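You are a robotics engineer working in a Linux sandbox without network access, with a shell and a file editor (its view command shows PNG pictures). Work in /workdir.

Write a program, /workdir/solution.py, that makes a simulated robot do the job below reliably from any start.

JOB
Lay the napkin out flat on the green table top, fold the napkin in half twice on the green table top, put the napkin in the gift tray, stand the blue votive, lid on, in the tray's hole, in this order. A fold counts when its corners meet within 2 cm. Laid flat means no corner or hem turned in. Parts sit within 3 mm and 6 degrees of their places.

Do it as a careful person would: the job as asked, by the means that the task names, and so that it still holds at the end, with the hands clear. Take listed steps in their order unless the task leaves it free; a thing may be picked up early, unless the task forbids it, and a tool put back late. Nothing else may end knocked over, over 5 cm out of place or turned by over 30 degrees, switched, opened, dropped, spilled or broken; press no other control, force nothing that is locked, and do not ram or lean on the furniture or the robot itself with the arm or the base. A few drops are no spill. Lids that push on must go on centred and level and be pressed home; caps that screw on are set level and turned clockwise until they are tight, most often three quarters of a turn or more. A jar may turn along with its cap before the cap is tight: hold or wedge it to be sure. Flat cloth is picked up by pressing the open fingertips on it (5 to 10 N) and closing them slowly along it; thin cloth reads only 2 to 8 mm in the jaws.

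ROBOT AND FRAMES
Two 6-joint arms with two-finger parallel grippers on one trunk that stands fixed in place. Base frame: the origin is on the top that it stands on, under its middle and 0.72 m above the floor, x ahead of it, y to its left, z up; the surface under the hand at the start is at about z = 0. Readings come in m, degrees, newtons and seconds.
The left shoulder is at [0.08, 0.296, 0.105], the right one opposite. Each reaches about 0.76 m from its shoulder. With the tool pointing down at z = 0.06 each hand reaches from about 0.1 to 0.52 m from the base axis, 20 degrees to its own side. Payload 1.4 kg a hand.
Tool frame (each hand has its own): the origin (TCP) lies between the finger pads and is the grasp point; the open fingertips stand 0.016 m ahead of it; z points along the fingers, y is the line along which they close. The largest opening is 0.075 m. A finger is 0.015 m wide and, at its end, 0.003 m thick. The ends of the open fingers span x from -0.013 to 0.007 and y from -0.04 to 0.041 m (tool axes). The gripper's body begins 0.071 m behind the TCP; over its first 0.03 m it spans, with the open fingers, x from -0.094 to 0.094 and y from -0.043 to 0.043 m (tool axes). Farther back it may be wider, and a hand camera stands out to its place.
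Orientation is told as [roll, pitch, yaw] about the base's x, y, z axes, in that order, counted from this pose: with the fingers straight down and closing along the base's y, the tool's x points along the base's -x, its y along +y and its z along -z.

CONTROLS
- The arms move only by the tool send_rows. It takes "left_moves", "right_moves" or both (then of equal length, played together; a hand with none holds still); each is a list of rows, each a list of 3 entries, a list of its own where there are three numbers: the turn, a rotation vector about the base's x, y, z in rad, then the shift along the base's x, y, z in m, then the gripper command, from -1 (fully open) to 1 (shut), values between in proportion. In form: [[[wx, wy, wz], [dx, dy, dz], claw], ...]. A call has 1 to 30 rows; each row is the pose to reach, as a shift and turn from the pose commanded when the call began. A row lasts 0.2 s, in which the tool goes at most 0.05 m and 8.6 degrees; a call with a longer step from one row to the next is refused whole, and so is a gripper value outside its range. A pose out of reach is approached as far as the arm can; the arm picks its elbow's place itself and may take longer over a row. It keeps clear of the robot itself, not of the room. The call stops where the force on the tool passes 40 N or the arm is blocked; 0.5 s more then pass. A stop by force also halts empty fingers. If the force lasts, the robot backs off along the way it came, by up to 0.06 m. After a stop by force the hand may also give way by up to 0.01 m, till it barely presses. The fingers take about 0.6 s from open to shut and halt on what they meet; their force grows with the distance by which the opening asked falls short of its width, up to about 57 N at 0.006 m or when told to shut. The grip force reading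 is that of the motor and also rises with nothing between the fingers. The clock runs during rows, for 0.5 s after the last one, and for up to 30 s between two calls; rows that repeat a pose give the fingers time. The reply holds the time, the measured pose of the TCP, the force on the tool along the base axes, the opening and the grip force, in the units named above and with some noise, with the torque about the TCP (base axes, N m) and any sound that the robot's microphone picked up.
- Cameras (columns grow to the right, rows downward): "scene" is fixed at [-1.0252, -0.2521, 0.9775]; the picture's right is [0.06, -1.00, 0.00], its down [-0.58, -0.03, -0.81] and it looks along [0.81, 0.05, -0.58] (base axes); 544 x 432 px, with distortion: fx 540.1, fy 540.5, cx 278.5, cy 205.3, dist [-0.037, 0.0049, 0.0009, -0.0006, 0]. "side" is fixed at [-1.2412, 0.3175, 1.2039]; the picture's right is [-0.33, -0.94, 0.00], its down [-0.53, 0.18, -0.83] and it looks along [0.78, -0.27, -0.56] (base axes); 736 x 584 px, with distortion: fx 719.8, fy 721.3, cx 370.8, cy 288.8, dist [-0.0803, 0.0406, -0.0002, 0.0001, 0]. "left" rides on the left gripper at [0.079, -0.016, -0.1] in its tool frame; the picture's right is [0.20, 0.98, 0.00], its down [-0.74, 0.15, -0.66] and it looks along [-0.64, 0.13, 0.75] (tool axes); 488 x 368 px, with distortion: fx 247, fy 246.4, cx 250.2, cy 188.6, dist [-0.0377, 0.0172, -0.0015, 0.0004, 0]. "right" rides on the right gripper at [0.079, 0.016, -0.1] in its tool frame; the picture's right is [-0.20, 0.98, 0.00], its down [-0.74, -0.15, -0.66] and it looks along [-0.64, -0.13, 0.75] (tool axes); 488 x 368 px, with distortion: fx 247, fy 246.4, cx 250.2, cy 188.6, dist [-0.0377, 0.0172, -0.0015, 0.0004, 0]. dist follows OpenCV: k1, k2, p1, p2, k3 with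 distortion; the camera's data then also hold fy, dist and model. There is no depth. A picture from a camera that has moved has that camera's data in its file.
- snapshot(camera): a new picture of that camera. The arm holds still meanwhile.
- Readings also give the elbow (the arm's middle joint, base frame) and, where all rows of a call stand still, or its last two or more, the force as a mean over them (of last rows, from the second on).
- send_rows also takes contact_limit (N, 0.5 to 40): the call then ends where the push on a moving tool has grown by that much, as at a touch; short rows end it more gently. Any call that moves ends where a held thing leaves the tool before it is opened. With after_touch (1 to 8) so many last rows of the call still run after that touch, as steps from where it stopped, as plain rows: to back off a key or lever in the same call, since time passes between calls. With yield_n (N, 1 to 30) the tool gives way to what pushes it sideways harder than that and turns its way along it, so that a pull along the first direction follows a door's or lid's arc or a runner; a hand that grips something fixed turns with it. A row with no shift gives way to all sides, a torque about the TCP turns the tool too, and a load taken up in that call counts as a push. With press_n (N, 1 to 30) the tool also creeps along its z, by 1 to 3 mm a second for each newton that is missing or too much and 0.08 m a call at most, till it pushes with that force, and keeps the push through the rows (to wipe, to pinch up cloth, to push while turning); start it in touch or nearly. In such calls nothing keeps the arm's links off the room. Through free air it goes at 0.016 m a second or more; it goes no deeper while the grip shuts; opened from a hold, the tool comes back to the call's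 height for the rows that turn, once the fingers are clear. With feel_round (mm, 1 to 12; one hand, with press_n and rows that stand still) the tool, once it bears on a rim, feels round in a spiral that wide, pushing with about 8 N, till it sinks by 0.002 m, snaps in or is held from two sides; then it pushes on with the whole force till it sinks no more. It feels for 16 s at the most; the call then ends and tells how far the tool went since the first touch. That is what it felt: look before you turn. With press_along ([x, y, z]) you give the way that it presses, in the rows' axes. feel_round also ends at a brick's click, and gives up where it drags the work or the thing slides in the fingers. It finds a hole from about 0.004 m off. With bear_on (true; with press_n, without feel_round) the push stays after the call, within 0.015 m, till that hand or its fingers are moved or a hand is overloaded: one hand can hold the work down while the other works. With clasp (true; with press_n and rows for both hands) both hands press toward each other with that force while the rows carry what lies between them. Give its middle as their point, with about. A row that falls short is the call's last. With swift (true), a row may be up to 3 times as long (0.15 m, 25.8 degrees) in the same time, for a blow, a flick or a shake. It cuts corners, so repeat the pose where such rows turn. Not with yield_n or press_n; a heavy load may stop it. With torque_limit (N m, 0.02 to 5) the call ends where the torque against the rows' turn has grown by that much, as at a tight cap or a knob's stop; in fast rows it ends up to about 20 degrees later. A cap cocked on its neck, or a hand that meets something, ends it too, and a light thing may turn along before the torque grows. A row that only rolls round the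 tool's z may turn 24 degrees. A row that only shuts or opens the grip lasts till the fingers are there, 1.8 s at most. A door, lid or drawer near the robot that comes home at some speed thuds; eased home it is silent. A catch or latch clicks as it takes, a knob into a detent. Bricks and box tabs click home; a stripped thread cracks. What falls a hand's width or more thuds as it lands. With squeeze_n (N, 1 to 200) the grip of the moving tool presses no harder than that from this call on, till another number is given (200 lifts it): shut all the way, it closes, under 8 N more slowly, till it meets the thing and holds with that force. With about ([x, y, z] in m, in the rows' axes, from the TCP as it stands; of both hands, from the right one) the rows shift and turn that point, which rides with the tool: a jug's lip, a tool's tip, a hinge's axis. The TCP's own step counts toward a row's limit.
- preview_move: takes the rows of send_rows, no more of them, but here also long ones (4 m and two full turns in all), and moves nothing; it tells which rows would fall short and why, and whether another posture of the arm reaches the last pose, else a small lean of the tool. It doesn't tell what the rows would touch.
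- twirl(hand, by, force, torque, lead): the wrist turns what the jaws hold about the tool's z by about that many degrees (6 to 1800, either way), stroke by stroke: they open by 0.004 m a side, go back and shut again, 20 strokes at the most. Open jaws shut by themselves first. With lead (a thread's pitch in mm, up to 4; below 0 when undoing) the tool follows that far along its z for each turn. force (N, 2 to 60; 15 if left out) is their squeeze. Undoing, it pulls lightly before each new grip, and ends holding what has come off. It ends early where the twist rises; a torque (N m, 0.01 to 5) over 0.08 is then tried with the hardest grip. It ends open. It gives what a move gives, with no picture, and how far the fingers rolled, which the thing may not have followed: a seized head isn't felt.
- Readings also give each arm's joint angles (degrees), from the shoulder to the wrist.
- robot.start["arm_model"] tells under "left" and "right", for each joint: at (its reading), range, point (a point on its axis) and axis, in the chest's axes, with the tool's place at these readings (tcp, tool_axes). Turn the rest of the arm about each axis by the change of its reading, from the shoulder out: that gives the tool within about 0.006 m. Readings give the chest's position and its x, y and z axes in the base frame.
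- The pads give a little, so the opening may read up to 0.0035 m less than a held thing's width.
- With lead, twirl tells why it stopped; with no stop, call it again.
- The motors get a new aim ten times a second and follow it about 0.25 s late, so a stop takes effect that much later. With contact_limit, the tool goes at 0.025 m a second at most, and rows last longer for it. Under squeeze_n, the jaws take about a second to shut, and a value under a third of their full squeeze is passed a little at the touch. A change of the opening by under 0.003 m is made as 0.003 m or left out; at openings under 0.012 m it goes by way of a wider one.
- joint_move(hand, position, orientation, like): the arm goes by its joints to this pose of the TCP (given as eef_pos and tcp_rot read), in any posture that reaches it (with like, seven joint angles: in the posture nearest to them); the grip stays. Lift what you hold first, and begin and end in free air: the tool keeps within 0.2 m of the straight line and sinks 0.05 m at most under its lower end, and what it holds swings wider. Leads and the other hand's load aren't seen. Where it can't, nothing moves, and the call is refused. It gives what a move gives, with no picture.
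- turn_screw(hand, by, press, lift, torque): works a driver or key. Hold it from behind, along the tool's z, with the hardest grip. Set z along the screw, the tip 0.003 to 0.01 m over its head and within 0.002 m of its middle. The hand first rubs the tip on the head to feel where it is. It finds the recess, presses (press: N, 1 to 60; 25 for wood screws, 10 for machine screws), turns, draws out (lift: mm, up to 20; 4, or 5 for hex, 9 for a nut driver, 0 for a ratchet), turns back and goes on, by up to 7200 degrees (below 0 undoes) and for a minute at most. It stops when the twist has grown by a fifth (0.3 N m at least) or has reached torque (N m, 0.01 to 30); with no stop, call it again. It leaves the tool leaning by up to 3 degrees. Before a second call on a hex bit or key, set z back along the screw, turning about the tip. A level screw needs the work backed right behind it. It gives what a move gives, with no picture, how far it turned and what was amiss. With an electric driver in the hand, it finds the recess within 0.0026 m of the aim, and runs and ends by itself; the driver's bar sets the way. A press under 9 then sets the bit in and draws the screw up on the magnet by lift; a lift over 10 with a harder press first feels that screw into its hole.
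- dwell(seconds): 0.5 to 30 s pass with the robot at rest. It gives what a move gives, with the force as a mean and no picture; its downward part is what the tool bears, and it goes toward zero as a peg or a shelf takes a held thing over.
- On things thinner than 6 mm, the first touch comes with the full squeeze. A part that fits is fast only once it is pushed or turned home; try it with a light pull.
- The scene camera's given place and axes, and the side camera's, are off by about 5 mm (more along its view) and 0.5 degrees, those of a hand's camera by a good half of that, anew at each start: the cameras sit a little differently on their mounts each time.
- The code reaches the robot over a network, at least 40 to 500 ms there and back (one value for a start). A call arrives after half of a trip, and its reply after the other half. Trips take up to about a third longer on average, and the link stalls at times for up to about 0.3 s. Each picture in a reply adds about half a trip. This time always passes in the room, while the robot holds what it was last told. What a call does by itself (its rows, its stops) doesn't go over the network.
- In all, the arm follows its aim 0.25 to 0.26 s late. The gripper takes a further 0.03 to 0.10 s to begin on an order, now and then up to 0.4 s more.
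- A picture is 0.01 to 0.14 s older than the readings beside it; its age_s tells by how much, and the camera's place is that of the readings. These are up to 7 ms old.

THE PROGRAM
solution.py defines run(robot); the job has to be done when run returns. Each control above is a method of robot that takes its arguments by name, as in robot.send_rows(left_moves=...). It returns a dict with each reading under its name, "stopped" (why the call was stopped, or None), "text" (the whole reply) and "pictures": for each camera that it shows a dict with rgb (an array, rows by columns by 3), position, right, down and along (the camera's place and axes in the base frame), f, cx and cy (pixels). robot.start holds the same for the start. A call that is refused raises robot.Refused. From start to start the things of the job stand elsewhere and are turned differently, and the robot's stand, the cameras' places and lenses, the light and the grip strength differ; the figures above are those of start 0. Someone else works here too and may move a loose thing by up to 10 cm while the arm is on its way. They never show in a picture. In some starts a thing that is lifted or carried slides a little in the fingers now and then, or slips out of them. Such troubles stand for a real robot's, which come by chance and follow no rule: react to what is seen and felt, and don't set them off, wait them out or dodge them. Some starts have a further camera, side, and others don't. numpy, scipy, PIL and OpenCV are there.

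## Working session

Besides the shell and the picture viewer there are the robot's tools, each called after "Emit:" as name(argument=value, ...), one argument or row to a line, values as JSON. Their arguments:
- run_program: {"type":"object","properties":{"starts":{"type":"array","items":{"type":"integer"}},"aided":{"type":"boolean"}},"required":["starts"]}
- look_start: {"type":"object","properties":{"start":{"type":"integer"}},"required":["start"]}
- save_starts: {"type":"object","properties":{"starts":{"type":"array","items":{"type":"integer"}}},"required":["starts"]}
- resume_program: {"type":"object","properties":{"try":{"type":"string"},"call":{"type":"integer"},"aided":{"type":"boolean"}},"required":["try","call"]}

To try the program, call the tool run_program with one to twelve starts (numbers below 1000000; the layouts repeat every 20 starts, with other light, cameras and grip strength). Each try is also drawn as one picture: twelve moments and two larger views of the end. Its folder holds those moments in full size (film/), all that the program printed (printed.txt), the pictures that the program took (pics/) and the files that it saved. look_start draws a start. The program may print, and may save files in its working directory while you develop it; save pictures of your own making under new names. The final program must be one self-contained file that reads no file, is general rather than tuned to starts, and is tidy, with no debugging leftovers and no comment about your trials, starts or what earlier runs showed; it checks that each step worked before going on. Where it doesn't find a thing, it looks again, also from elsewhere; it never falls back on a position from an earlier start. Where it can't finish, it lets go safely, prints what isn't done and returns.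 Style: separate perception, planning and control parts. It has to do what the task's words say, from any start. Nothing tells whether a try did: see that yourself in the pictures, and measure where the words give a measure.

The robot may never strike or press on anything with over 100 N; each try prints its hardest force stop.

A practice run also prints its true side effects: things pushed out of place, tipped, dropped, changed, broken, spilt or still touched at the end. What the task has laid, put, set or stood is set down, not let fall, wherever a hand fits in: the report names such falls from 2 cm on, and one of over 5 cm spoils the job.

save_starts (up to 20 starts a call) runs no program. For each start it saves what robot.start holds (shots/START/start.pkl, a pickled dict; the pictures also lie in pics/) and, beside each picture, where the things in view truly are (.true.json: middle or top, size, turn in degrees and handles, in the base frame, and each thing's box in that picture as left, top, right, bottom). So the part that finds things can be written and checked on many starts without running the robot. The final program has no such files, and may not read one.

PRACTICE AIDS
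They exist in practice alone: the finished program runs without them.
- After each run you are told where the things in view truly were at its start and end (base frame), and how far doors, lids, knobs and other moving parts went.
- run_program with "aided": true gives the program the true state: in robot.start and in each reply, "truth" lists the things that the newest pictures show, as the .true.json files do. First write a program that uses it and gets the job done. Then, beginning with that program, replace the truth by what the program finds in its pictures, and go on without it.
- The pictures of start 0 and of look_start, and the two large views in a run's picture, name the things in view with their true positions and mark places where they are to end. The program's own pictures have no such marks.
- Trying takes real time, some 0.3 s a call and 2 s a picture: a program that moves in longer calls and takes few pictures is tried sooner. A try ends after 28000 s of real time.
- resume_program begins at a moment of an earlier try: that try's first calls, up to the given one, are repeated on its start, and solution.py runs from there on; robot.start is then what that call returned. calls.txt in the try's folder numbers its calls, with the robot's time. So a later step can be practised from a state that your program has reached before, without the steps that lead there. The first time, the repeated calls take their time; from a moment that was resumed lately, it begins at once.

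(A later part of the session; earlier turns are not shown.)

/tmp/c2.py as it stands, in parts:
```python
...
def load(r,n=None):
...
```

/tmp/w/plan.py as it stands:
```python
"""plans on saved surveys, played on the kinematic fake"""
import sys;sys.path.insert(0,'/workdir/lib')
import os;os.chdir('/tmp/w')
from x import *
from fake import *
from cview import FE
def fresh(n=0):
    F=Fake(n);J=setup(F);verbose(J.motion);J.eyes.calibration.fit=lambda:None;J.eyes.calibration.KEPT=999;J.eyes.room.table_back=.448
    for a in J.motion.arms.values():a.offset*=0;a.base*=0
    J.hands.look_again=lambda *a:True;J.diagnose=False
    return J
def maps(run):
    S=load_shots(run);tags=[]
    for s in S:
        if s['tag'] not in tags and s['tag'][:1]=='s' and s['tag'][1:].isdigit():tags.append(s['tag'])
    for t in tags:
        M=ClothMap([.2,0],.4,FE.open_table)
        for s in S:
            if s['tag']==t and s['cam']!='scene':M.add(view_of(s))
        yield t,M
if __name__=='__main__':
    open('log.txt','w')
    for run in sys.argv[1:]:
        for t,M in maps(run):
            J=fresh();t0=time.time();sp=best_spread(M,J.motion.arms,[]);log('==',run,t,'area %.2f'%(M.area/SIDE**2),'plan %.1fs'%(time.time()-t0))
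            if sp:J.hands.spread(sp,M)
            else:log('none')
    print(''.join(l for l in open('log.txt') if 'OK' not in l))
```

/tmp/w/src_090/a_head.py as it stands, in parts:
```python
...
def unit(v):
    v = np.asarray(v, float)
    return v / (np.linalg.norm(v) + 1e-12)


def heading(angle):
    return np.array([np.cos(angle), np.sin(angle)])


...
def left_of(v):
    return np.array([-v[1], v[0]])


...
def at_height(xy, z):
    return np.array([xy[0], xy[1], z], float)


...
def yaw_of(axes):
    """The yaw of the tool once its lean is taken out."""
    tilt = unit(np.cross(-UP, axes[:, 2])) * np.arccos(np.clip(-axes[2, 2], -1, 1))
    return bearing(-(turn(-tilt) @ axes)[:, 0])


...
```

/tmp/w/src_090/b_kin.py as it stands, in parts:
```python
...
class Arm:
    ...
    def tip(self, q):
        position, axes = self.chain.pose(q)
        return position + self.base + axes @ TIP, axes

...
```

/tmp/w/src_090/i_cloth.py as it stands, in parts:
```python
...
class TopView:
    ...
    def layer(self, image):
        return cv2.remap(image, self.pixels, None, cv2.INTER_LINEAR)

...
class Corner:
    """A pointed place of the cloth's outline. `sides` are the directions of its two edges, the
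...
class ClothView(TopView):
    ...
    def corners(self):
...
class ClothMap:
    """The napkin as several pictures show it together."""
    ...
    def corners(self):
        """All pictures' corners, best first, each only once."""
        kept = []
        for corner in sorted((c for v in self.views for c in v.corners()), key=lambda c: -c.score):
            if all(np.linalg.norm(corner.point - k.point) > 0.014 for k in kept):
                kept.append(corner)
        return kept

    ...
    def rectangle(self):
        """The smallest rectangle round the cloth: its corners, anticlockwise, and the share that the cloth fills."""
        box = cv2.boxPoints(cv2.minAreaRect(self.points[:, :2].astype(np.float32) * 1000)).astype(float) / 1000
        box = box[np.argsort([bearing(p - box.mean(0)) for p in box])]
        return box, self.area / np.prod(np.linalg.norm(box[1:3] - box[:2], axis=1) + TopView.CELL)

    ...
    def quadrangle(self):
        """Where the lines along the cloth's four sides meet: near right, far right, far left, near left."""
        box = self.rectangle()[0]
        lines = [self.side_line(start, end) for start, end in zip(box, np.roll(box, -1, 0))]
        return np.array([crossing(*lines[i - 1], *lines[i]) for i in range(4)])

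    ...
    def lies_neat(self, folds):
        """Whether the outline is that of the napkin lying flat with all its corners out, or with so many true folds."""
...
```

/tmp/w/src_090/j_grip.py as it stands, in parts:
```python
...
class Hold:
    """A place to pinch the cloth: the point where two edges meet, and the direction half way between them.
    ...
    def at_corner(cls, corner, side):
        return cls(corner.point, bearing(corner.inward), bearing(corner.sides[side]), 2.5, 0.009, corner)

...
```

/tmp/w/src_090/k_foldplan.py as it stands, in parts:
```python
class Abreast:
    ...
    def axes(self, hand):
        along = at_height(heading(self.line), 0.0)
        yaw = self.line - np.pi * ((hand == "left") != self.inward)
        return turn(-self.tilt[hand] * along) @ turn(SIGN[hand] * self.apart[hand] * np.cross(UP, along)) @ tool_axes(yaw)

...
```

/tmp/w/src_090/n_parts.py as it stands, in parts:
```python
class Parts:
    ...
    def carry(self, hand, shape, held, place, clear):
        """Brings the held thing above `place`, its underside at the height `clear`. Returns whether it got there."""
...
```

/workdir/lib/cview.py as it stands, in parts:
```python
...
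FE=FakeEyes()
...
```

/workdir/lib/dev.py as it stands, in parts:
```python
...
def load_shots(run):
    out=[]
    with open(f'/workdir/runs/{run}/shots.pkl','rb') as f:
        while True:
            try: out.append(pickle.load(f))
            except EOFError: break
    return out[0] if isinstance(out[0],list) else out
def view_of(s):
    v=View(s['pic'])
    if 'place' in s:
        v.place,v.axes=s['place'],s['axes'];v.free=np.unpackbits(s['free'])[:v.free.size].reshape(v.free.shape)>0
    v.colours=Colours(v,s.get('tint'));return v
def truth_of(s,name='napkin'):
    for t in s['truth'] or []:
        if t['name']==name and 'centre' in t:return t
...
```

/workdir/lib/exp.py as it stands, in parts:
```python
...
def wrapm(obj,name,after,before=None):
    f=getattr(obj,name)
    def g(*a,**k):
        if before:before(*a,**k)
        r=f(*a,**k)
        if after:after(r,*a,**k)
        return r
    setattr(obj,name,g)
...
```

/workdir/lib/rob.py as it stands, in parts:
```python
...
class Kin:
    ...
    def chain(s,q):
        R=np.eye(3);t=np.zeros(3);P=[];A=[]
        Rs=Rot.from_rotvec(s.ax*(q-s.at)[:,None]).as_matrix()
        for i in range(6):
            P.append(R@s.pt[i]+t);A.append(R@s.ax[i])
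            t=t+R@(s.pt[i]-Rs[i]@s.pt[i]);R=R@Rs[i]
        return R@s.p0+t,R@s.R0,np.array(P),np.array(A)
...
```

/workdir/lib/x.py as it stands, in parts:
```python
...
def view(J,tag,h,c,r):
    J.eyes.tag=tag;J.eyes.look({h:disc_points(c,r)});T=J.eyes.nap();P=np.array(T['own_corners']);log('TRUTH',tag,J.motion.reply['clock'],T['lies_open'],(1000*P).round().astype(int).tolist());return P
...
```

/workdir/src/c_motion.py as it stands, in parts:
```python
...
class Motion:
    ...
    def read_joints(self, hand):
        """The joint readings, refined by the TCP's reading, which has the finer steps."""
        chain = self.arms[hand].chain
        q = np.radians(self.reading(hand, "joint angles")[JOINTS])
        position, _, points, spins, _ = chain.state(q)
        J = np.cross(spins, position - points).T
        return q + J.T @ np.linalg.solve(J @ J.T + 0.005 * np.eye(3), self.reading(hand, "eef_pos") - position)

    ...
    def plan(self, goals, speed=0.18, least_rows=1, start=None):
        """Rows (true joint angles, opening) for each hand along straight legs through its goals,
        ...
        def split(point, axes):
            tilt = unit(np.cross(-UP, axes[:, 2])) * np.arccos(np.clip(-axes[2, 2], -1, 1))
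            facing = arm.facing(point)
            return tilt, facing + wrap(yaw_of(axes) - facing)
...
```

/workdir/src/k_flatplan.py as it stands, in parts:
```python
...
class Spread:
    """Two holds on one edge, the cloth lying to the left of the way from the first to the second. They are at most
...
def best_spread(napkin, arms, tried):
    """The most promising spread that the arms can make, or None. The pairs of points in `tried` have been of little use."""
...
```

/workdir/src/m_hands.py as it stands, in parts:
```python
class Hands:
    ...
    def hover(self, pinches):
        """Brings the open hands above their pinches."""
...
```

View /workdir/view/a.png

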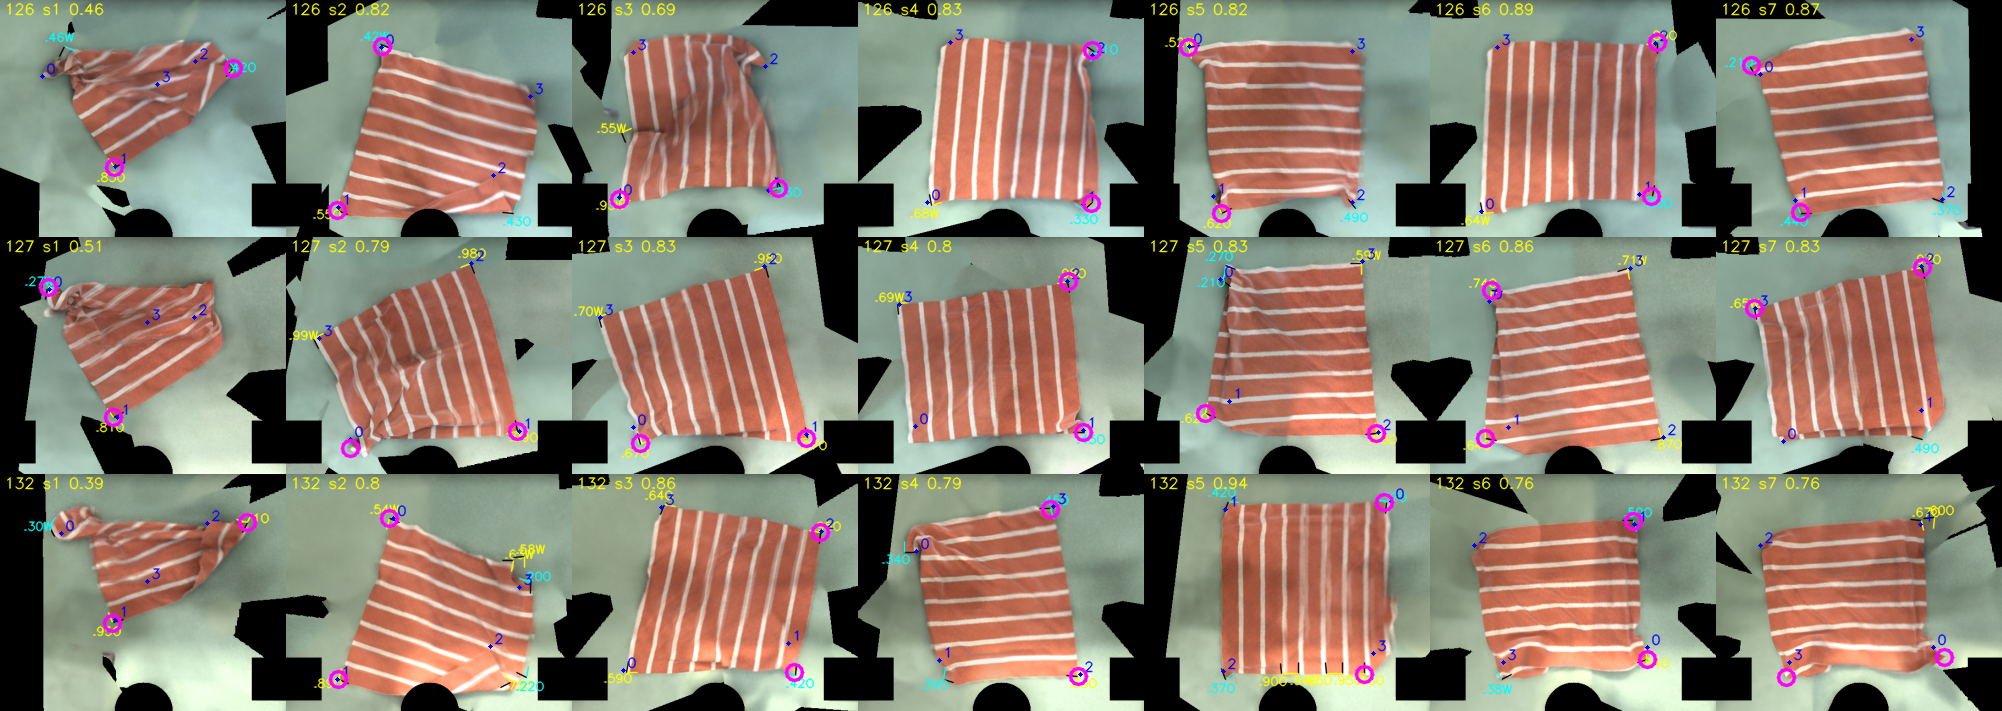

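```bash
cd /workdir && cat > /tmp/w/cost1.py <<'E'
import sys;sys.path.insert(0,'/tmp/w')
from plan import *
J=fresh();A=J.motion.arms
def C(p,b):return Corner(np.array(p),np.array([heading(b),heading(b+np.pi/2)]),1.)
def show(tag,a,b,lays=[NEAR_LAY]):
    s=Spread((Hold.at_corner(a,0),Hold.at_corner(b,1)),SIDE,1.,lays,True);s.plan(A)
    print(tag,mm(a.point),mm(b.point),*( ['%.1f'%s.carry.cost,[(round(np.degrees(yaw_of(p.axes))),round(np.degrees(np.arcsin(p.axes[2,0])))) for d in(s.carry.take,s.carry.lay) for p in d.values()]] if s.carry else ['none']))
for x in(.376,.35,.33,.31,.29,.27):
    show('left side',C([x,.155],np.pi),C([.064,.155],-np.pi/2))
for p in([.1,.155],[.1,.1],[.064,.1],[.12,.05]):show('near',C([.3,.155],np.pi),C(p,-np.pi/2))
for x in(.376,.33,.3,.27):
    for xl in(.34,.31):show('far %.2f'%xl,C([x,-.155],np.pi/2),C([x,.155],np.pi),[Lay([xl,0.],.5,-1)])
E
python3 /tmp/w/cost1.py; grep -h -B6 -A12 'meet the robot' runs/087_start148/log.txt | head -40 | cut -c1-200
```

```text
left side [376, 155] [64, 155] 6.1 [(-45, -45), (90, -24), (30, 8), (180, -8)]
left side [350, 155] [64, 155] 3.1 [(-120, 16), (105, -31), (-30, 0), (-165, 0)]
left side [330, 155] [64, 155] 2.1 [(-105, 8), (90, -31), (-15, 0), (180, -8)]
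left side [310, 155] [64, 155] 1.7 [(-90, 0), (90, -31), (0, 0), (180, -8)]
left side [290, 155] [64, 155] 1.5 [(-90, -8), (90, -24), (0, 0), (180, -8)]
left side [270, 155] [64, 155] 2.7 [(-60, 0), (90, -31), (30, 8), (180, -8)]
near [300, 155] [100, 155] 4.7 [(-90, -16), (15, -31), (0, 8), (105, 8)]
near [300, 155] [100, 100] 2.4 [(-90, -24), (120, 0), (0, 0), (-165, 0)]
near [300, 155] [64, 100] 0.7 [(-90, 0), (90, -16), (0, 0), (180, -8)]
near [300, 155] [120, 50] 2.4 [(-75, 8), (75, -31), (15, 0), (165, -8)]
far 0.34 [376, -155] [376, 155] 6.6 [(0, -38), (0, -38), (0, -31), (0, -31)]
far 0.31 [376, -155] [376, 155] 5.6 [(0, -38), (0, -38), (0, -24), (0, -24)]
far 0.34 [330, -155] [330, 155] 4.1 [(0, -24), (0, -24), (0, -31), (0, -31)]
far 0.31 [330, -155] [330, 155] 2.9 [(-15, -24), (15, -24), (-15, -16), (15, -16)]
far 0.34 [300, -155] [300, 155] 3.1 [(0, -16), (0, -16), (0, -31), (0, -31)]
far 0.31 [300, -155] [300, 155] 2.1 [(-15, -16), (15, -16), (-15, -16), (15, -16)]
far 0.34 [270, -155] [270, 155] 2.6 [(0, -8), (0, -8), (0, -31), (0, -31)]
far 0.31 [270, -155] [270, 155] 1.6 [(-15, -8), (15, -8), (-15, -16), (15, -16)]
   pinch l t95 #44 [122, 100] lean 0 yaw 14 tip [121, 92, 3] 0.0015 tilt -0.4 OK
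   pinch r t95 #44 [148, -154] lean 0 yaw -1 tip [146, -148, 3] 0.0015 tilt -0.4 OK
   stretch False [2, 246, -2] [0.5, -1.7, 1.1] [1.1, 1.4, 2.5]
SURVEY s3 t122 #56 views 4 area 0.99 [301, 302, 312, 319] 0.94 0.81W1:3 0.74W0:0 0.64O0:2
    true [[64, 175, 3], [365, 149, 1], [359, -145, 1], [49, -135, 4]] [302, 294, 310, 310] 435
SPREAD CC promise 1.33 whole 1 trail 1 cost 3.85 [[45, -139], [356, -148]] askew [0, 30]
   ! send_rows 132.9  ["left hand out of reach, approached as far as the arm can: row 4 (row 4: the arm would meet the robot's body; short by 0.009 m and 1.0 degrees)"]
   ! send_rows 133.9  ["left hand out of reach, approached as far as the arm can: row 1 (row 1: the arm would meet the robot's body; short by 0.039 m and 6.0 degrees)"]
   travel: ['left', 'right'] fell short
   no hover
   pinch l t134 #59 [74, -133] lean -38 yaw -98 tip [-122, 125, 803] 0.0747 tilt 39.0 FAIL
   pinch r t134 #59 [333, -126] lean 24 yaw 122 tip [271, -161, 202] 0.0747 tilt -21.3 FAIL
 spread FAILED t134 #59
   ! send_rows 135.4  ["left hand out of reach, approached as far as the arm can: row 1 (row 1: the arm would meet the robot's body; short by 0.025 m and 7.0 degrees)"]
   ! send_rows 136.4  ["left hand out of reach, approached as far as the arm can: row 1 (row 1: the arm would meet the robot's body; short by 0.024 m and 7.0 degrees)"]
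   travel: ['left', 'right'] fell short
   ! send_rows 138.2  ["left hand out of reach, approached as far as the arm can: row 1 (row 1: the arm would meet the robot's body; short by 0.029 m and 7.0 degrees)"]
   ! send_rows 139.3  ["left hand out of reach, approached as far as the arm can: row 1 (row 1: the arm would meet the robot's body; short by 0.029 m and 7.0 degrees)"]
   travel: ['left'] fell short
   ! send_rows 140.8  ["left hand out of reach, approached as far as the arm can: row 1 (row 1: the arm would meet the robot's body; short by 0.03 m and 7.0 degrees)"]
   ! send_rows 141.9  ["left hand out of reach, approached as far as the arm can: row 1 (row 1: the arm would meet the robot's body; short by 0.029 m and 7.0 degrees)"]
   travel: ['left'] fell short
   ! send_rows 143.4  ["left hand out of reach, approached as far as the arm can: row 1 (row 1: the arm would meet the robot's body; short by 0.03 m and 7.0 degrees)"]
   ! send_rows 144.6  ["left hand out of reach, approached as far as the arm can: row 1 (row 1: the arm would meet the robot's body; short by 0.03 m and 7.0 degrees)"]
   travel: ['left'] fell short
UNFINISHED stuck
END 0 t145 #72
```

```bash
cd /workdir && ls runs/087_start148 | head -20; sed -n 55,62p runs/087_start148/calls.txt | cut -c1-400; cat lib/fake.py; cat lib/dev.py; grep -l 'tip \[-\?[0-9]*, -\?[0-9]*, [5-9][0-9][0-9]\]' runs/0[5-9]*/log.txt; grep -h '   !' runs/08[37]*/log.txt | sed 's/[0-9.]\+//g' | sort | uniq -c | sort -rn | head -20 | cut -c1-220
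```

```text
calib.pkl
calls.txt
film
film.png
log.txt
pics
printed.txt
shots.pkl
solution.py
55 122.2 s send_rows
56 122.3 s snapshot
57 131.5 s send_rows
58 132.9 s send_rows
59 133.9 s send_rows
60 134.1 s snapshot
61 135.4 s send_rows
62 136.4 s send_rows
"""kinematic stand-in for the robot: checks rows and returns saved pictures"""
from dev import *
class Fake:
    class Refused(Exception):pass
    def __init__(s,n=0):
        s.start=pickle.load(open(f'/workdir/shots/{n}/start.pkl','rb'));s.m=Motion(s,MODEL);s.r=slim(s.start);s.q={h:s.m.read_joints(h) for h in HANDS};s.worst=1
        s.cams={h:HandCamera(View(s.start['pictures'][h]),*s.m.arms[h].chain.pose(s.q[h])) for h in HANDS}
        for a in s.m.arms.values():a.room=Room(3,[])if 0 else Room(3,[np.array([5,5.])])
    def send_rows(s,left_moves=None,right_moves=None,**o):
        for h,rows in(('left',left_moves),('right',right_moves)):
            if not rows:continue
            a=s.m.arms[h];p0,r0=a.chain.pose(s.q[h]);pp,pr=p0,r0;assert len(rows)<=30
            for w,d,c in rows:
                p,r=p0+d,turn(w)@r0;k=3 if o.get('swift') else 1;assert np.linalg.norm(p-pp)<.05*k and np.linalg.norm(turn_vector(r@pr.T))<R(8.6)*k;pp,pr=p,r
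                for _ in range(8):
                    pos,ax,pts,sp,_b=a.chain.state(s.q[h]);J=np.vstack([np.cross(sp,pos-pts).T,sp.T]);s.q[h]=s.q[h]+np.linalg.lstsq(J,np.r_[p-pos,turn_vector(r@ax.T)],rcond=1e-3)[0]
                if 'contact_limit' in o and a.tip(s.q[h])[0][2]<.003:break
            s.r[h+'_eef_pos']=list(a.chain.pose(s.q[h])[0]);s.r[h+'_joint angles']=list(np.insert(np.degrees(s.q[h]),2,0));s.r[h+'_opening']=max((1-c)/2*.075,.0015)
        s.r['clock']=round(s.r['clock']+.2*len(left_moves or right_moves)+.7,1);s.r['text']='';s.r['stopped']='touch' if 'contact_limit' in o else None
        return dict(s.r)
    def snapshot(s,camera):
        p=dict(s.start['pictures'][camera])
        if camera in HANDS:
            pos,ax=s.m.arms[camera].chain.pose(s.q[camera]);c=s.cams[camera];p['position']=pos+ax@c.place;p['right'],p['down'],p['along']=c.axes@ax.T
            v=View(p);u=np.dstack(np.meshgrid(np.arange(488.),np.arange(368.)));P=v.on_level(u.reshape(-1,2)).reshape(368,488,3)
            img=np.zeros((368,488,3),np.uint8)+np.uint8([150,140,135]);img[(P[...,0]>-.052)&(P[...,0]<.446)&(P[...,1]>-1.005)&(P[...,1]<.366)]=[140,158,138]
            cen,ang=s.napkin;Q=(P[...,:2]-cen)@np.array([heading(ang),heading(ang+np.pi/2)]).T+.15;ins=np.all((Q>0)&(Q<.3),-1)
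            img[ins]=[200,105,80];img[ins&(Q[...,0]%.0375<.0094)]=[225,205,190];p['rgb']=cv2.GaussianBlur(img,(0,0),.8)
        return dict(pictures={camera:p})
    napkin=(np.array([.207,0]),.0)
def verbose(m):
    old=m.go
    def go(goals,speed=.18,least_rows=1,**o):
        P,miss=m.plan(goals,speed,least_rows)
        if miss>.004:
            print('MISS',round(miss,3))
            for i in range(0,len(next(iter(P.values()))) if miss>.012 else 0,3):
                print('  ',*[f"{h[0]} {m.arms[h].tip(P[h][i][0])[0]} {np.degrees(P[h][i][0]).round()} {m.arms[h].clearance(P[h][i][0],m.arms[OTHER[h]].balls(P[OTHER[h]][i][0]) if OTHER[h] in P else m.balls(OTHER[h])):.3f}" for h in P])
        return old(goals,speed,least_rows,**o)
    m.go=go
import pickle, glob, numpy as np, builtins, time, copy
for f in sorted(glob.glob('/workdir/src/[a-y]_*.py')): exec(compile(open(f).read(),f,'exec'))
np.set_printoptions(precision=3,suppress=True,linewidth=170)
S0=pickle.load(open('/workdir/shots/0/start.pkl','rb'));MODEL=S0['arm_model']
R=np.radians
def log(*a,**k):
    with open('log.txt','a') as f: builtins.print(*a,file=f,**k)
def slim(r): return {k:v for k,v in r.items() if k not in('pictures','text','arm_model','truth')}
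class DevEyes(Eyes):
    """saves every prepared view"""
    def __init__(s,m,start): s.shots=[];s.tag='start';s.truth=start.get('truth');super().__init__(m,start)
    def picture(s,c):
        r=s.motion.robot.snapshot(camera=c);s.truth=r.get('truth');return s._prepare(c,r['pictures'][c])
    def _prepare(s,c,p):
        v=super()._prepare(c,p)
        rec=dict(cam=c,tag=s.tag,pic=p,truth=s.truth,state=slim(s.motion.reply),place=v.place,axes=v.axes,free=np.packbits(v.free),tint=v.colours.tint)
        with open('shots.pkl','ab') as f: pickle.dump(rec,f)
        v.index=len(s.shots);s.shots.append(1);return v
    def nap(s):
        for t in s.truth or []:
            if t['name']=='napkin':return t
def load_shots(run):
    out=[]
    with open(f'/workdir/runs/{run}/shots.pkl','rb') as f:
        while True:
            try: out.append(pickle.load(f))
            except EOFError: break
    return out[0] if isinstance(out[0],list) else out
def view_of(s):
    v=View(s['pic'])
    if 'place' in s:
        v.place,v.axes=s['place'],s['axes'];v.free=np.unpackbits(s['free'])[:v.free.size].reshape(v.free.shape)>0
    v.colours=Colours(v,s.get('tint'));return v
def truth_of(s,name='napkin'):
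    for t in s['truth'] or []:
        if t['name']==name and 'centre' in t:return t
def say(m,h,tag=''):
    L=m.reply;log(tag,h,L['clock'],'aim',m.aim(h)[0],'tip',m.tip(h)[0],'F',L[h+'_force'],'open',L[h+'_opening'],L[h+'_gripper_force'],(L['stopped'] or '')[:70])
runs/054_start107/log.txt
runs/087_start148/log.txt
     16    ! send_rows   ["left hand out of reach, approached as far as the arm can: row  (row : the arm would meet the robot's body; short by  m and  degrees)"]
      3    ! send_rows  stopped in row  (right hand): the force on the tool passed its limit at  N (the readings are from after the stop); the commanded pose is now the measured on []
      3    ! send_rows   ['right hand out of reach, approached as far as the arm can: row  (row : the arm would meet the other arm; short by  m and  degrees)']
      2    ! send_rows  stopped in row  (left hand): the held thing left the tool; the commanded pose is now the measured one []
      2    ! send_rows  stopped in row  (left hand): the force on the tool passed its limit at  N (the readings are from after the stop); the commanded pose is now the measured one []
      2    ! send_rows   ['left hand out of reach, approached as far as the arm can: row  (row : the arm would meet the other arm; short by  m and  degrees)', 'right hand out of reach, approached as far as the arm can: r
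      2    ! send_rows   ["right hand out of reach, approached as far as the arm can: row  (row : the arm would meet the robot's body; short by  m and  degrees)"]
      1    ! send_rows  stopped in row  (left hand): the arm was blocked (arm near the other arm); the commanded pose is now the measured one ['left hand out of reach, approached as far as the arm can: row  (row : the ar
      1    ! send_rows   ['left hand out of reach, approached as far as the arm can: row  (row : the arm would meet the other arm; short by  m and  degrees)']
```

```bash
cd /workdir && cat > /tmp/w/stuck.py <<'E'
import sys;sys.path.insert(0,'/tmp/w')
from plan import *
S=load_shots('087_start148');last=[s for s in S if s['tag']=='s3'][-1];nxt=S[-1]
for s in(last,nxt):print(s['tag'],s['state']['clock'],s['state']['left_joint angles'],s['state']['left_eef_pos'])
J=fresh();m=J.motion;F=m.robot.rb;F.r.update(last['state']);m.reply=F.r
for h in HANDS:F.q[h]=m.read_joints(h);m.commanded[h]=F.q[h].copy()
M=list(maps('087_start148'))[-1][1];sp=best_spread(M,m.arms,[])
for a in m.arms.values():wrapm(a,'route',lambda r,s,g,*k,a=a:print('route',None if r is None else [(mm(a.tip(q)[0]),np.degrees(q).round().tolist()) for q in [s]+r]))
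J.hands.hover(sp.carry.take)
print(np.degrees(m.arms[L].chain.low),np.degrees(m.arms[L].chain.high))
E
python3 /tmp/w/stuck.py; cat src/e_viewplan.py src/h_eyes.py; sed -n 1,58p src/b_kin.py
```

```text
s3 122.2 [31.7, -40.7, 0.0, 109.2, 80.4, 85.4, 114.0] [0.1946, 0.1541, 0.2575]
s4 141.9 [107.6, 3.4, 0.0, 36.3, -30.8, 51.9, 0.0] [-0.1043, 0.1209, 0.7912]
route [([201, 151, 243], [32.0, -41.0, 109.0, 80.0, 85.0, 114.0]), ([291, 135, 70], [36.0, -3.0, 116.0, 52.0, 96.0, 20.0])]
route [([85, -51, 122], [58.0, -9.0, 117.0, 73.0, 66.0, 86.0]), ([341, -110, 70], [41.0, -2.0, 118.0, 38.0, 110.0, 36.0])]
[-148.  -88.    2.  -88.    2. -118.] [173. 118. 175.  88. 178. 118.]
def disc_points(centre, radius, z=0.0):
    ring = [np.asarray(centre[:2]) + r * heading(a) for r, n in ((radius, 12), (radius / 2, 6))
            for a in np.linspace(0, 2 * np.pi, n, endpoint=False)]
    return np.array([at_height(p, z) for p in ring + [centre]])


def best_lookout(arm, camera, targets, q_now, neighbour, lowest=0.10, sharp=900.0):
    """Joint angles from which the hand's camera sees most of `targets`, large and from above.
    `neighbour` holds the other arm's balls, which may also block the sight;
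    `sharp` is the resolution in pixels a metre beyond which nothing is gained."""
    chain, view = arm.chain, camera.model
    free = camera.free_pixels(FULL_OPENING, margin=9).astype(np.uint8)
    free[[0, -1]], free[:, [0, -1]] = 0, 0
    room = cv2.distanceTransform(free, cv2.DIST_L2, 3) - cv2.distanceTransform(1 - free, cv2.DIST_L2, 3)
    mount_place, mount_axes = camera.mount()

    def worth(q):
        position, axes = chain.pose(q)
        position = position + arm.base
        place = position + axes @ mount_place
        sight = targets - place[:, None]
        pixels = view.pixels(sight @ axes @ mount_axes.T)
        index = np.clip(np.rint(pixels).astype(int), 0, view.size - 1)
        inside = room[index[..., 1], index[..., 0]] - np.abs(pixels - index).sum(-1)
        distance = np.linalg.norm(sight, axis=2)
        steep = np.clip(-sight[..., 2] / distance, 0, 1)
        quality = np.minimum(view.lens[0, 0] * steep / distance / sharp, 1.0) ** 0.6 * steep
        reach = np.einsum("nbk,ntk->nbt", neighbour - place[:, None], sight / distance[..., None])
        aside = np.sum((neighbour - place[:, None]) ** 2, -1)[..., None] - reach ** 2
        blocked = np.any((aside < chain.ball_radius[:, None] ** 2) & (reach > 0) & (reach < distance[:, None]), axis=1)
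        value = np.mean(quality * ~blocked * np.clip(inside / 14, 0, 1) + 0.001 * np.minimum(inside, 0).clip(-200), 1)
        low = np.minimum((position + axes @ TIP)[:, 2] - 0.04 * np.abs(axes[:, 2, 1]), place[:, 2] - 0.03)
        tight = np.maximum.reduce([0.015 - arm.clearance(q, neighbour), lowest - low,
                                   0.1 * (axes[:, 2, 2] + 0.45), np.zeros(len(q))])
        return value - 20 * tight - 0.02 * np.abs(q - q_now).max(1)

    random = np.random.default_rng(0)
    low, high = arm.limits()
    low, high = low + 0.03, high - 0.03
    middle = arm.guess(targets.mean(0)) + np.radians([0, -10, -15, 0, 0, 0])
    pool = np.clip(middle + random.normal(size=(2500, 6)) * np.radians([30, 25, 25, 20, 25, 70]), low, high)
    for spread in (14, 9, 6, 4, 2.5, 1.5):
        best = pool[np.argsort(-np.concatenate([worth(part) for part in np.array_split(pool, 1 + len(pool) // 500)]))[:16]]
        scatter = random.normal(size=(480, 6)) * np.radians(spread) * [0.7, 0.7, 0.7, 1, 1, 2]
        pool = np.vstack([best, np.clip(np.repeat(best, 30, 0) + scatter, low, high)])
    return pool[np.argmax(worth(pool))]
class Eyes:
    """Takes pictures and hands them on with true camera poses, colours and the robot masked out."""

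    def __init__(self, motion, start):
        self.motion = motion
        self.tints = {}
        self.scene = self._prepare("scene", start["pictures"]["scene"])
        extent = table_extent(self.scene, self.scene.colours)
        self.room = Room(extent[1] - 0.02, [arm.chain.foot for arm in motion.arms.values()])
        self.cameras = {}
        for hand, arm in motion.arms.items():
            arm.room = self.room
            self.cameras[hand] = HandCamera(View(start["pictures"][hand]), *arm.chain.pose(motion.read_joints(hand)))
        self.calibration = Calibration(motion.arms, self.cameras, extent)
        for hand in HANDS:
            self._prepare(hand, start["pictures"][hand])

    def _prepare(self, camera, picture):
        view, motion = View(picture), self.motion
        if camera in HANDS:
            opening = float(motion.reading(camera, "opening"))
            view.free = self.cameras[camera].free_pixels(opening)
        view.colours = Colours(view, self.tints.get(camera, self.tints.get("scene")))
        self.tints[camera] = view.colours.tint
        if camera in HANDS:
            q = self.calibration.joints_of(camera, motion.read_joints(camera), view)
            self.calibration.add_picture(camera, q, opening, view, view.colours)
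            if len(self.calibration.sightings) > 2:
                self.room.table_back = self.calibration.extent[1]
        for hand, arm in motion.arms.items():
            seen = arm.chain.ball_link < (3 if hand == camera else 6)
            view.cover_balls(arm.chain.state(motion.joints(hand), arm.base)[4][seen], arm.chain.ball_radius[seen])
        return view

    def picture(self, camera):
        return self._prepare(camera, self.motion.robot.snapshot(camera=camera)["pictures"][camera])

    def look(self, targets, **wishes):
        """Takes each hand to where it sees its targets well, and returns their views."""
        motion = self.motion
        postures = {h: motion.aimed_joints(h) for h in HANDS}
        for hand, points in targets.items():
            neighbour = motion.arms[OTHER[hand]].balls(postures[OTHER[hand]])
            postures[hand] = best_lookout(motion.arms[hand], self.cameras[hand], points, motion.joints(hand), neighbour, **wishes)
        motion.travel({h: postures[h] for h in targets}, FULL_OPENING)
        return [self.picture(h) for h in targets]

    def open_table(self, points, eye):
        """Which points lie on the table, and are not hidden from `eye` by the mast or the arms' feet."""
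        x, y = points[..., 0], points[..., 1]
        x0, x1, y0, y1 = self.calibration.extent
        free = (x > x0 + 0.005) & (x < x1 - 0.005) & (y > y0 + 0.005) & (y < y1 - 0.005)
        for arm in self.motion.arms.values():
            free &= (np.abs(x - arm.chain.foot[0]) > 0.039) | (np.abs(y - arm.chain.foot[1]) > 0.104)
        for z in (0.0, 0.02, 0.04):
            shadow = eye[:2] * z / (z - eye[2])
            free &= np.hypot(x - shadow[0], y - shadow[1]) > (Room.MAST_FOOT_RADIUS + 0.003) * eye[2] / (eye[2] - z)
        return free
class Chain:
    """Kinematics of one arm, and the balls that stand for its links. Joint angles may be stacks."""

    # centre (tool frame) and radius: fingers, their rails, the gripper's body and the camera
    HAND_BALLS = np.array([
        [0.002, 0.024, -0.022, 0.022], [0.002, -0.024, -0.022, 0.022],
        [-0.022, 0.042, -0.055, 0.027], [-0.022, -0.042, -0.055, 0.027],
        [-0.078, 0.041, -0.064, 0.019], [-0.078, -0.041, -0.064, 0.019],
        [-0.054, 0.000, -0.093, 0.039], [0.080, 0.0, -0.106, 0.027], [0.030, 0.0, -0.115, 0.017]])

    def __init__(self, model, chest):
        self.rest = np.radians(np.array(model["at"])[JOINTS])
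        limits = np.radians(np.array(model["range"])[JOINTS])
        self.low, self.high = limits[:, 0], limits[:, 1]
        self.points = np.array(model["point"])[JOINTS] + chest
        axes = np.array(model["axis"])[JOINTS]
        self.axes = axes / np.linalg.norm(axes, axis=1, keepdims=True)
        self.skew = np.array([np.cross(np.eye(3), a) for a in self.axes])
        self.skew2 = self.skew @ self.skew
        self.tcp = np.array(model["tcp"]) + chest
        u, _, vt = np.linalg.svd(np.array(model["tool_axes"]).T)
        self.tool = u @ vt
        self.foot = self.points[0][:2]
        self.sense = np.sign(self.axes[0, 2])        # the two arms count their turns in opposite ways
        shoulder, elbow, wrist, motor, roll = self.points[1:]
        outward = unit(self.axes[4] * (self.axes[4] @ (motor - roll)))
        balls = [(shoulder + (elbow - shoulder) * s, 0.042, 1) for s in (0.25, 0.45, 0.7)]
        balls += [(elbow, 0.055, 1)] + [(elbow + (wrist - elbow) * s, 0.045, 2) for s in (0.35, 0.7)]
        balls += [(wrist, 0.05, 2), (motor + 0.025 * outward, 0.041, 3), (roll, 0.038, 4)]
        balls += [(self.tcp + self.tool @ b[:3], b[3], 5) for b in self.HAND_BALLS]
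        self.ball_centre, self.ball_radius, self.ball_link = (np.array(column) for column in zip(*balls))
        self.ball_finger = np.isin(np.arange(len(balls)), len(balls) - len(self.HAND_BALLS) + np.arange(2))

    def frames(self, q):
        """The turn and shift of each link from where it is at the model's readings."""
        change = (q - self.rest)[..., None, None]
        spins = np.eye(3) + np.sin(change) * self.skew + (1 - np.cos(change)) * self.skew2
        slides = self.points[:, :, None] - spins @ self.points[:, :, None]
        turns, shifts = spins.copy(), slides.copy()
        for i in range(1, 6):
            shifts[..., i, :, :] = shifts[..., i - 1, :, :] + turns[..., i - 1, :, :] @ slides[..., i, :, :]
            turns[..., i, :, :] = turns[..., i - 1, :, :] @ spins[..., i, :, :]
        return turns, shifts[..., 0]

    def pose(self, q):
        turns, shifts = self.frames(q)
        return turns[..., 5, :, :] @ self.tcp + shifts[..., 5, :], turns[..., 5, :, :] @ self.tool

    def state(self, q, base=0.0):
        """TCP, tool axes, a point and the direction of each joint's axis, and the balls' centres."""
        turns, shifts = self.frames(q)
        shifts = shifts + base
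        points = (turns @ self.points[:, :, None])[..., 0] + shifts
        axes = (turns @ self.axes[:, :, None])[..., 0]
        balls = (turns[..., self.ball_link, :, :] @ self.ball_centre[:, :, None])[..., 0] + shifts[..., self.ball_link, :]
        hand = turns[..., 5, :, :]
        return hand @ self.tcp + shifts[..., 5, :], hand @ self.tool, points, axes, balls
```

```bash
cd /workdir && cat > /tmp/w/flawdata.py <<'E'
import sys,re,glob;sys.path.insert(0,'/workdir/lib')
from sv import *
out=[]
for d in sorted(glob.glob('/workdir/runs/08[137]_*')+glob.glob('/workdir/runs/09[02]_*'))[int(sys.argv[1])::2]:
    run=d.split('/')[-1]
    try:S=load_shots(run)
    except:continue
    tags=[]
    for s in S:
        if s['tag'] not in tags and re.fullmatch(r's\d+',s['tag']):tags.append(s['tag'])
    for t in tags:
        ss=[s for s in S if s['tag']==t and s['cam']!='scene'];T=truth_of(ss[-1])
        if not T or T['lies_open']<.78:continue
        M=ClothMap([.2,0],(.26,.3),FE.open_table)
        for s in ss:M.add(view_of(s))
        if not M.squarish:continue
        box=M.quadrangle();Q=np.array(T['own_corners']);cs=[c for v in M.views for c in v.corners()];rec=[]
        for i,vertex in enumerate(box):
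            sides=np.array([unit(box[(i+1)%4]-vertex),unit(box[i-1]-vertex)]);inw=unit(sides.sum(0))
            p=Q[np.argmin(np.linalg.norm(Q[:,:2]-vertex,axis=1))]
            near=[c for c in cs if np.linalg.norm(c.point-vertex)<.02];b=max(near,key=lambda c:c.score,default=None)
            depth=((M.points[:,:2]-vertex)@inw).min()
            v=max(M.views,key=lambda v:v.at(v.seen,vertex+.01*inw)*v.view.place[2]/np.linalg.norm(v.view.place-at_height(vertex,0)))
            u,w=np.meshgrid(np.arange(-.02,.07,.0005),np.arange(-.02,.07,.0005));G=vertex+u[...,None]*sides[0]+w[...,None]*sides[1]
            g=((G-v.origin)/v.CELL).astype(np.float32);crop=cv2.remap(v.layer(v.view.rgb),g,None,cv2.INTER_LINEAR)
            rec.append(dict(i=i,off=(p[:2]-vertex)@inw,lat=(p[:2]-vertex)@left_of(inw),z=p[2],score=b.score if b else 0,faults=b.faults if b else None,dist=np.linalg.norm(b.point-vertex) if b else .03,depth=depth,crop=crop,uv=(p[:2]-vertex)@sides.T))
        out.append(dict(run=run,tag=t,open=T['lies_open'],area=M.area/SIDE**2,sides=np.linalg.norm(box-np.roll(box,-1,0),axis=1),fill=M.rectangle()[1],c=rec,neat=M.lies_neat(0)))
pickle.dump(out,open(f'/tmp/w/flaw{sys.argv[1]}.pkl','wb'))
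E
time (python3 /tmp/w/flawdata.py 0 & python3 /tmp/w/flawdata.py 1; wait)
cat > /tmp/w/flawshow.py <<'E'
import pickle,numpy as np,cv2
D=pickle.load(open('/tmp/w/flaw0.pkl','rb'))+pickle.load(open('/tmp/w/flaw1.pkl','rb'))
C=[c for d in D if d['open']>=.86 for c in d['c']];print(len(D),len(C))
C.sort(key=lambda c:-c['score']);ims=[]
for c in C:
    if c['score']>.62 and np.hypot(c['off'],c['lat'])<.01 and c['z']<.008:continue
    im=cv2.resize(c['crop'],None,fx=.62,fy=.62,interpolation=cv2.INTER_AREA).copy();e=np.hypot(c['off'],c['lat'])
    cv2.circle(im,tuple(((c['uv']+.02)/.0005*.62).astype(int).tolist()),2,(0,0,255),-1)
    cv2.putText(im,'%.2f d%d'%(c['score'],1000*c['depth']),(2,10),0,.38,(255,255,0),1,cv2.LINE_AA)
    cv2.putText(im,'e%d z%d'%(1000*e,1000*c['z']),(40,105),0,.42,(0,0,0) if e<.012 and c['z']<.009 else (0,0,255),1,cv2.LINE_AA);ims.append(im)
n=17;ims+=[ims[0]*0]*(-len(ims)%n)
cv2.imwrite('/workdir/view/a.png',np.vstack([np.hstack(ims[i:i+n]) for i in range(0,len(ims),n)])[...,::-1])
E
python3 /tmp/w/flawshow.py
```

```text
Traceback (most recent call last):
  File "/tmp/w/flawdata.py", line 23, in <module>
    v=max(M.views,key=lambda v:v.at(v.seen,vertex+.01*inw)*v.view.place[2]/np.linalg.norm(v.view.place-at_height(vertex,0)))
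  File "/tmp/w/flawdata.py", line 23, in <lambda>
    v=max(M.views,key=lambda v:v.at(v.seen,vertex+.01*inw)*v.view.place[2]/np.linalg.norm(v.view.place-at_height(vertex,0)))
                               ~~~~^^^^^^^^^^^^^^^^^^^^^^^
  File "/workdir/src/i_cloth.py", line 29, in at
    return sample_at(layer.astype(np.float32, copy=False), (np.asarray(xy) - self.origin) / self.CELL)
  File "/workdir/src/f_colour.py", line 34, in sample_at
    return ndimage.map_coordinates(image, np.moveaxis(pixels, -1, 0)[::-1], order=1, mode="nearest")
           ~~~~~~~~~~~~~~~~~~~~~~~^^^^^^^^^^^^^^^^^^^^^^^^^^^^^^^^^^^^^^^^^^^^^^^^^^^^^^^^^^^^^^^^^^
RuntimeError: input and output rank must be > 0
Traceback (most recent call last):
  File "/tmp/w/flawdata.py", line 23, in <module>
    v=max(M.views,key=lambda v:v.at(v.seen,vertex+.01*inw)*v.view.place[2]/np.linalg.norm(v.view.place-at_height(vertex,0)))
  File "/tmp/w/flawdata.py", line 23, in <lambda>
    v=max(M.views,key=lambda v:v.at(v.seen,vertex+.01*inw)*v.view.place[2]/np.linalg.norm(v.view.place-at_height(vertex,0)))
                               ~~~~^^^^^^^^^^^^^^^^^^^^^^^
  File "/workdir/src/i_cloth.py", line 29, in at
    return sample_at(layer.astype(np.float32, copy=False), (np.asarray(xy) - self.origin) / self.CELL)
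  File "/workdir/src/f_colour.py", line 34, in sample_at
    return ndimage.map_coordinates(image, np.moveaxis(pixels, -1, 0)[::-1], order=1, mode="nearest")
           ~~~~~~~~~~~~~~~~~~~~~~~^^^^^^^^^^^^^^^^^^^^^^^^^^^^^^^^^^^^^^^^^^^^^^^^^^^^^^^^^^^^^^^^^^
RuntimeError: input and output rank must be > 0

real	0m0.860s
user	0m1.395s
sys	0m0.288s
Traceback (most recent call last):
  File "/tmp/w/flawshow.py", line 2, in <module>
    D=pickle.load(open('/tmp/w/flaw0.pkl','rb'))+pickle.load(open('/tmp/w/flaw1.pkl','rb'))
                  ~~~~^^^^^^^^^^^^^^^^^^^^^^^^^
FileNotFoundError: [Errno 2] No such file or directory: '/tmp/w/flaw0.pkl'
```

View /workdir/view/a.png

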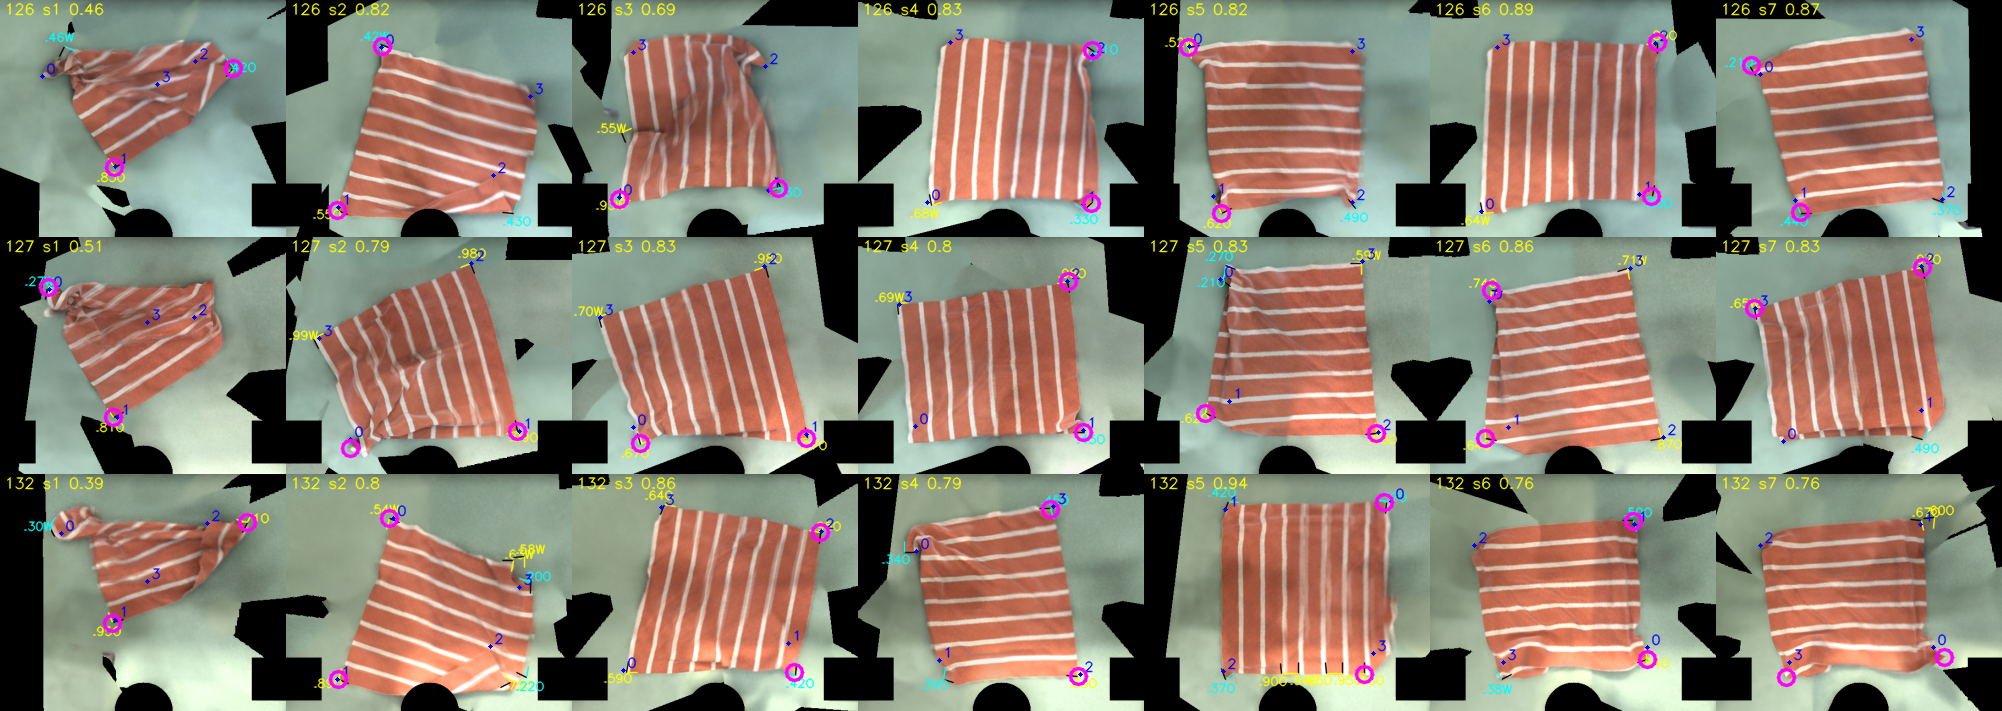

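```bash
cd /workdir && sed -i 's/v.at(v.seen,vertex+.01\*inw)/v.at(v.seen,[vertex+.01*inw])[0]/' /tmp/w/flawdata.py && time (python3 /tmp/w/flawdata.py 0 & python3 /tmp/w/flawdata.py 1; wait); python3 /tmp/w/flawshow.py
```

```text
117 328
real	0m26.313s
user	0m45.618s
sys	0m0.869s
```

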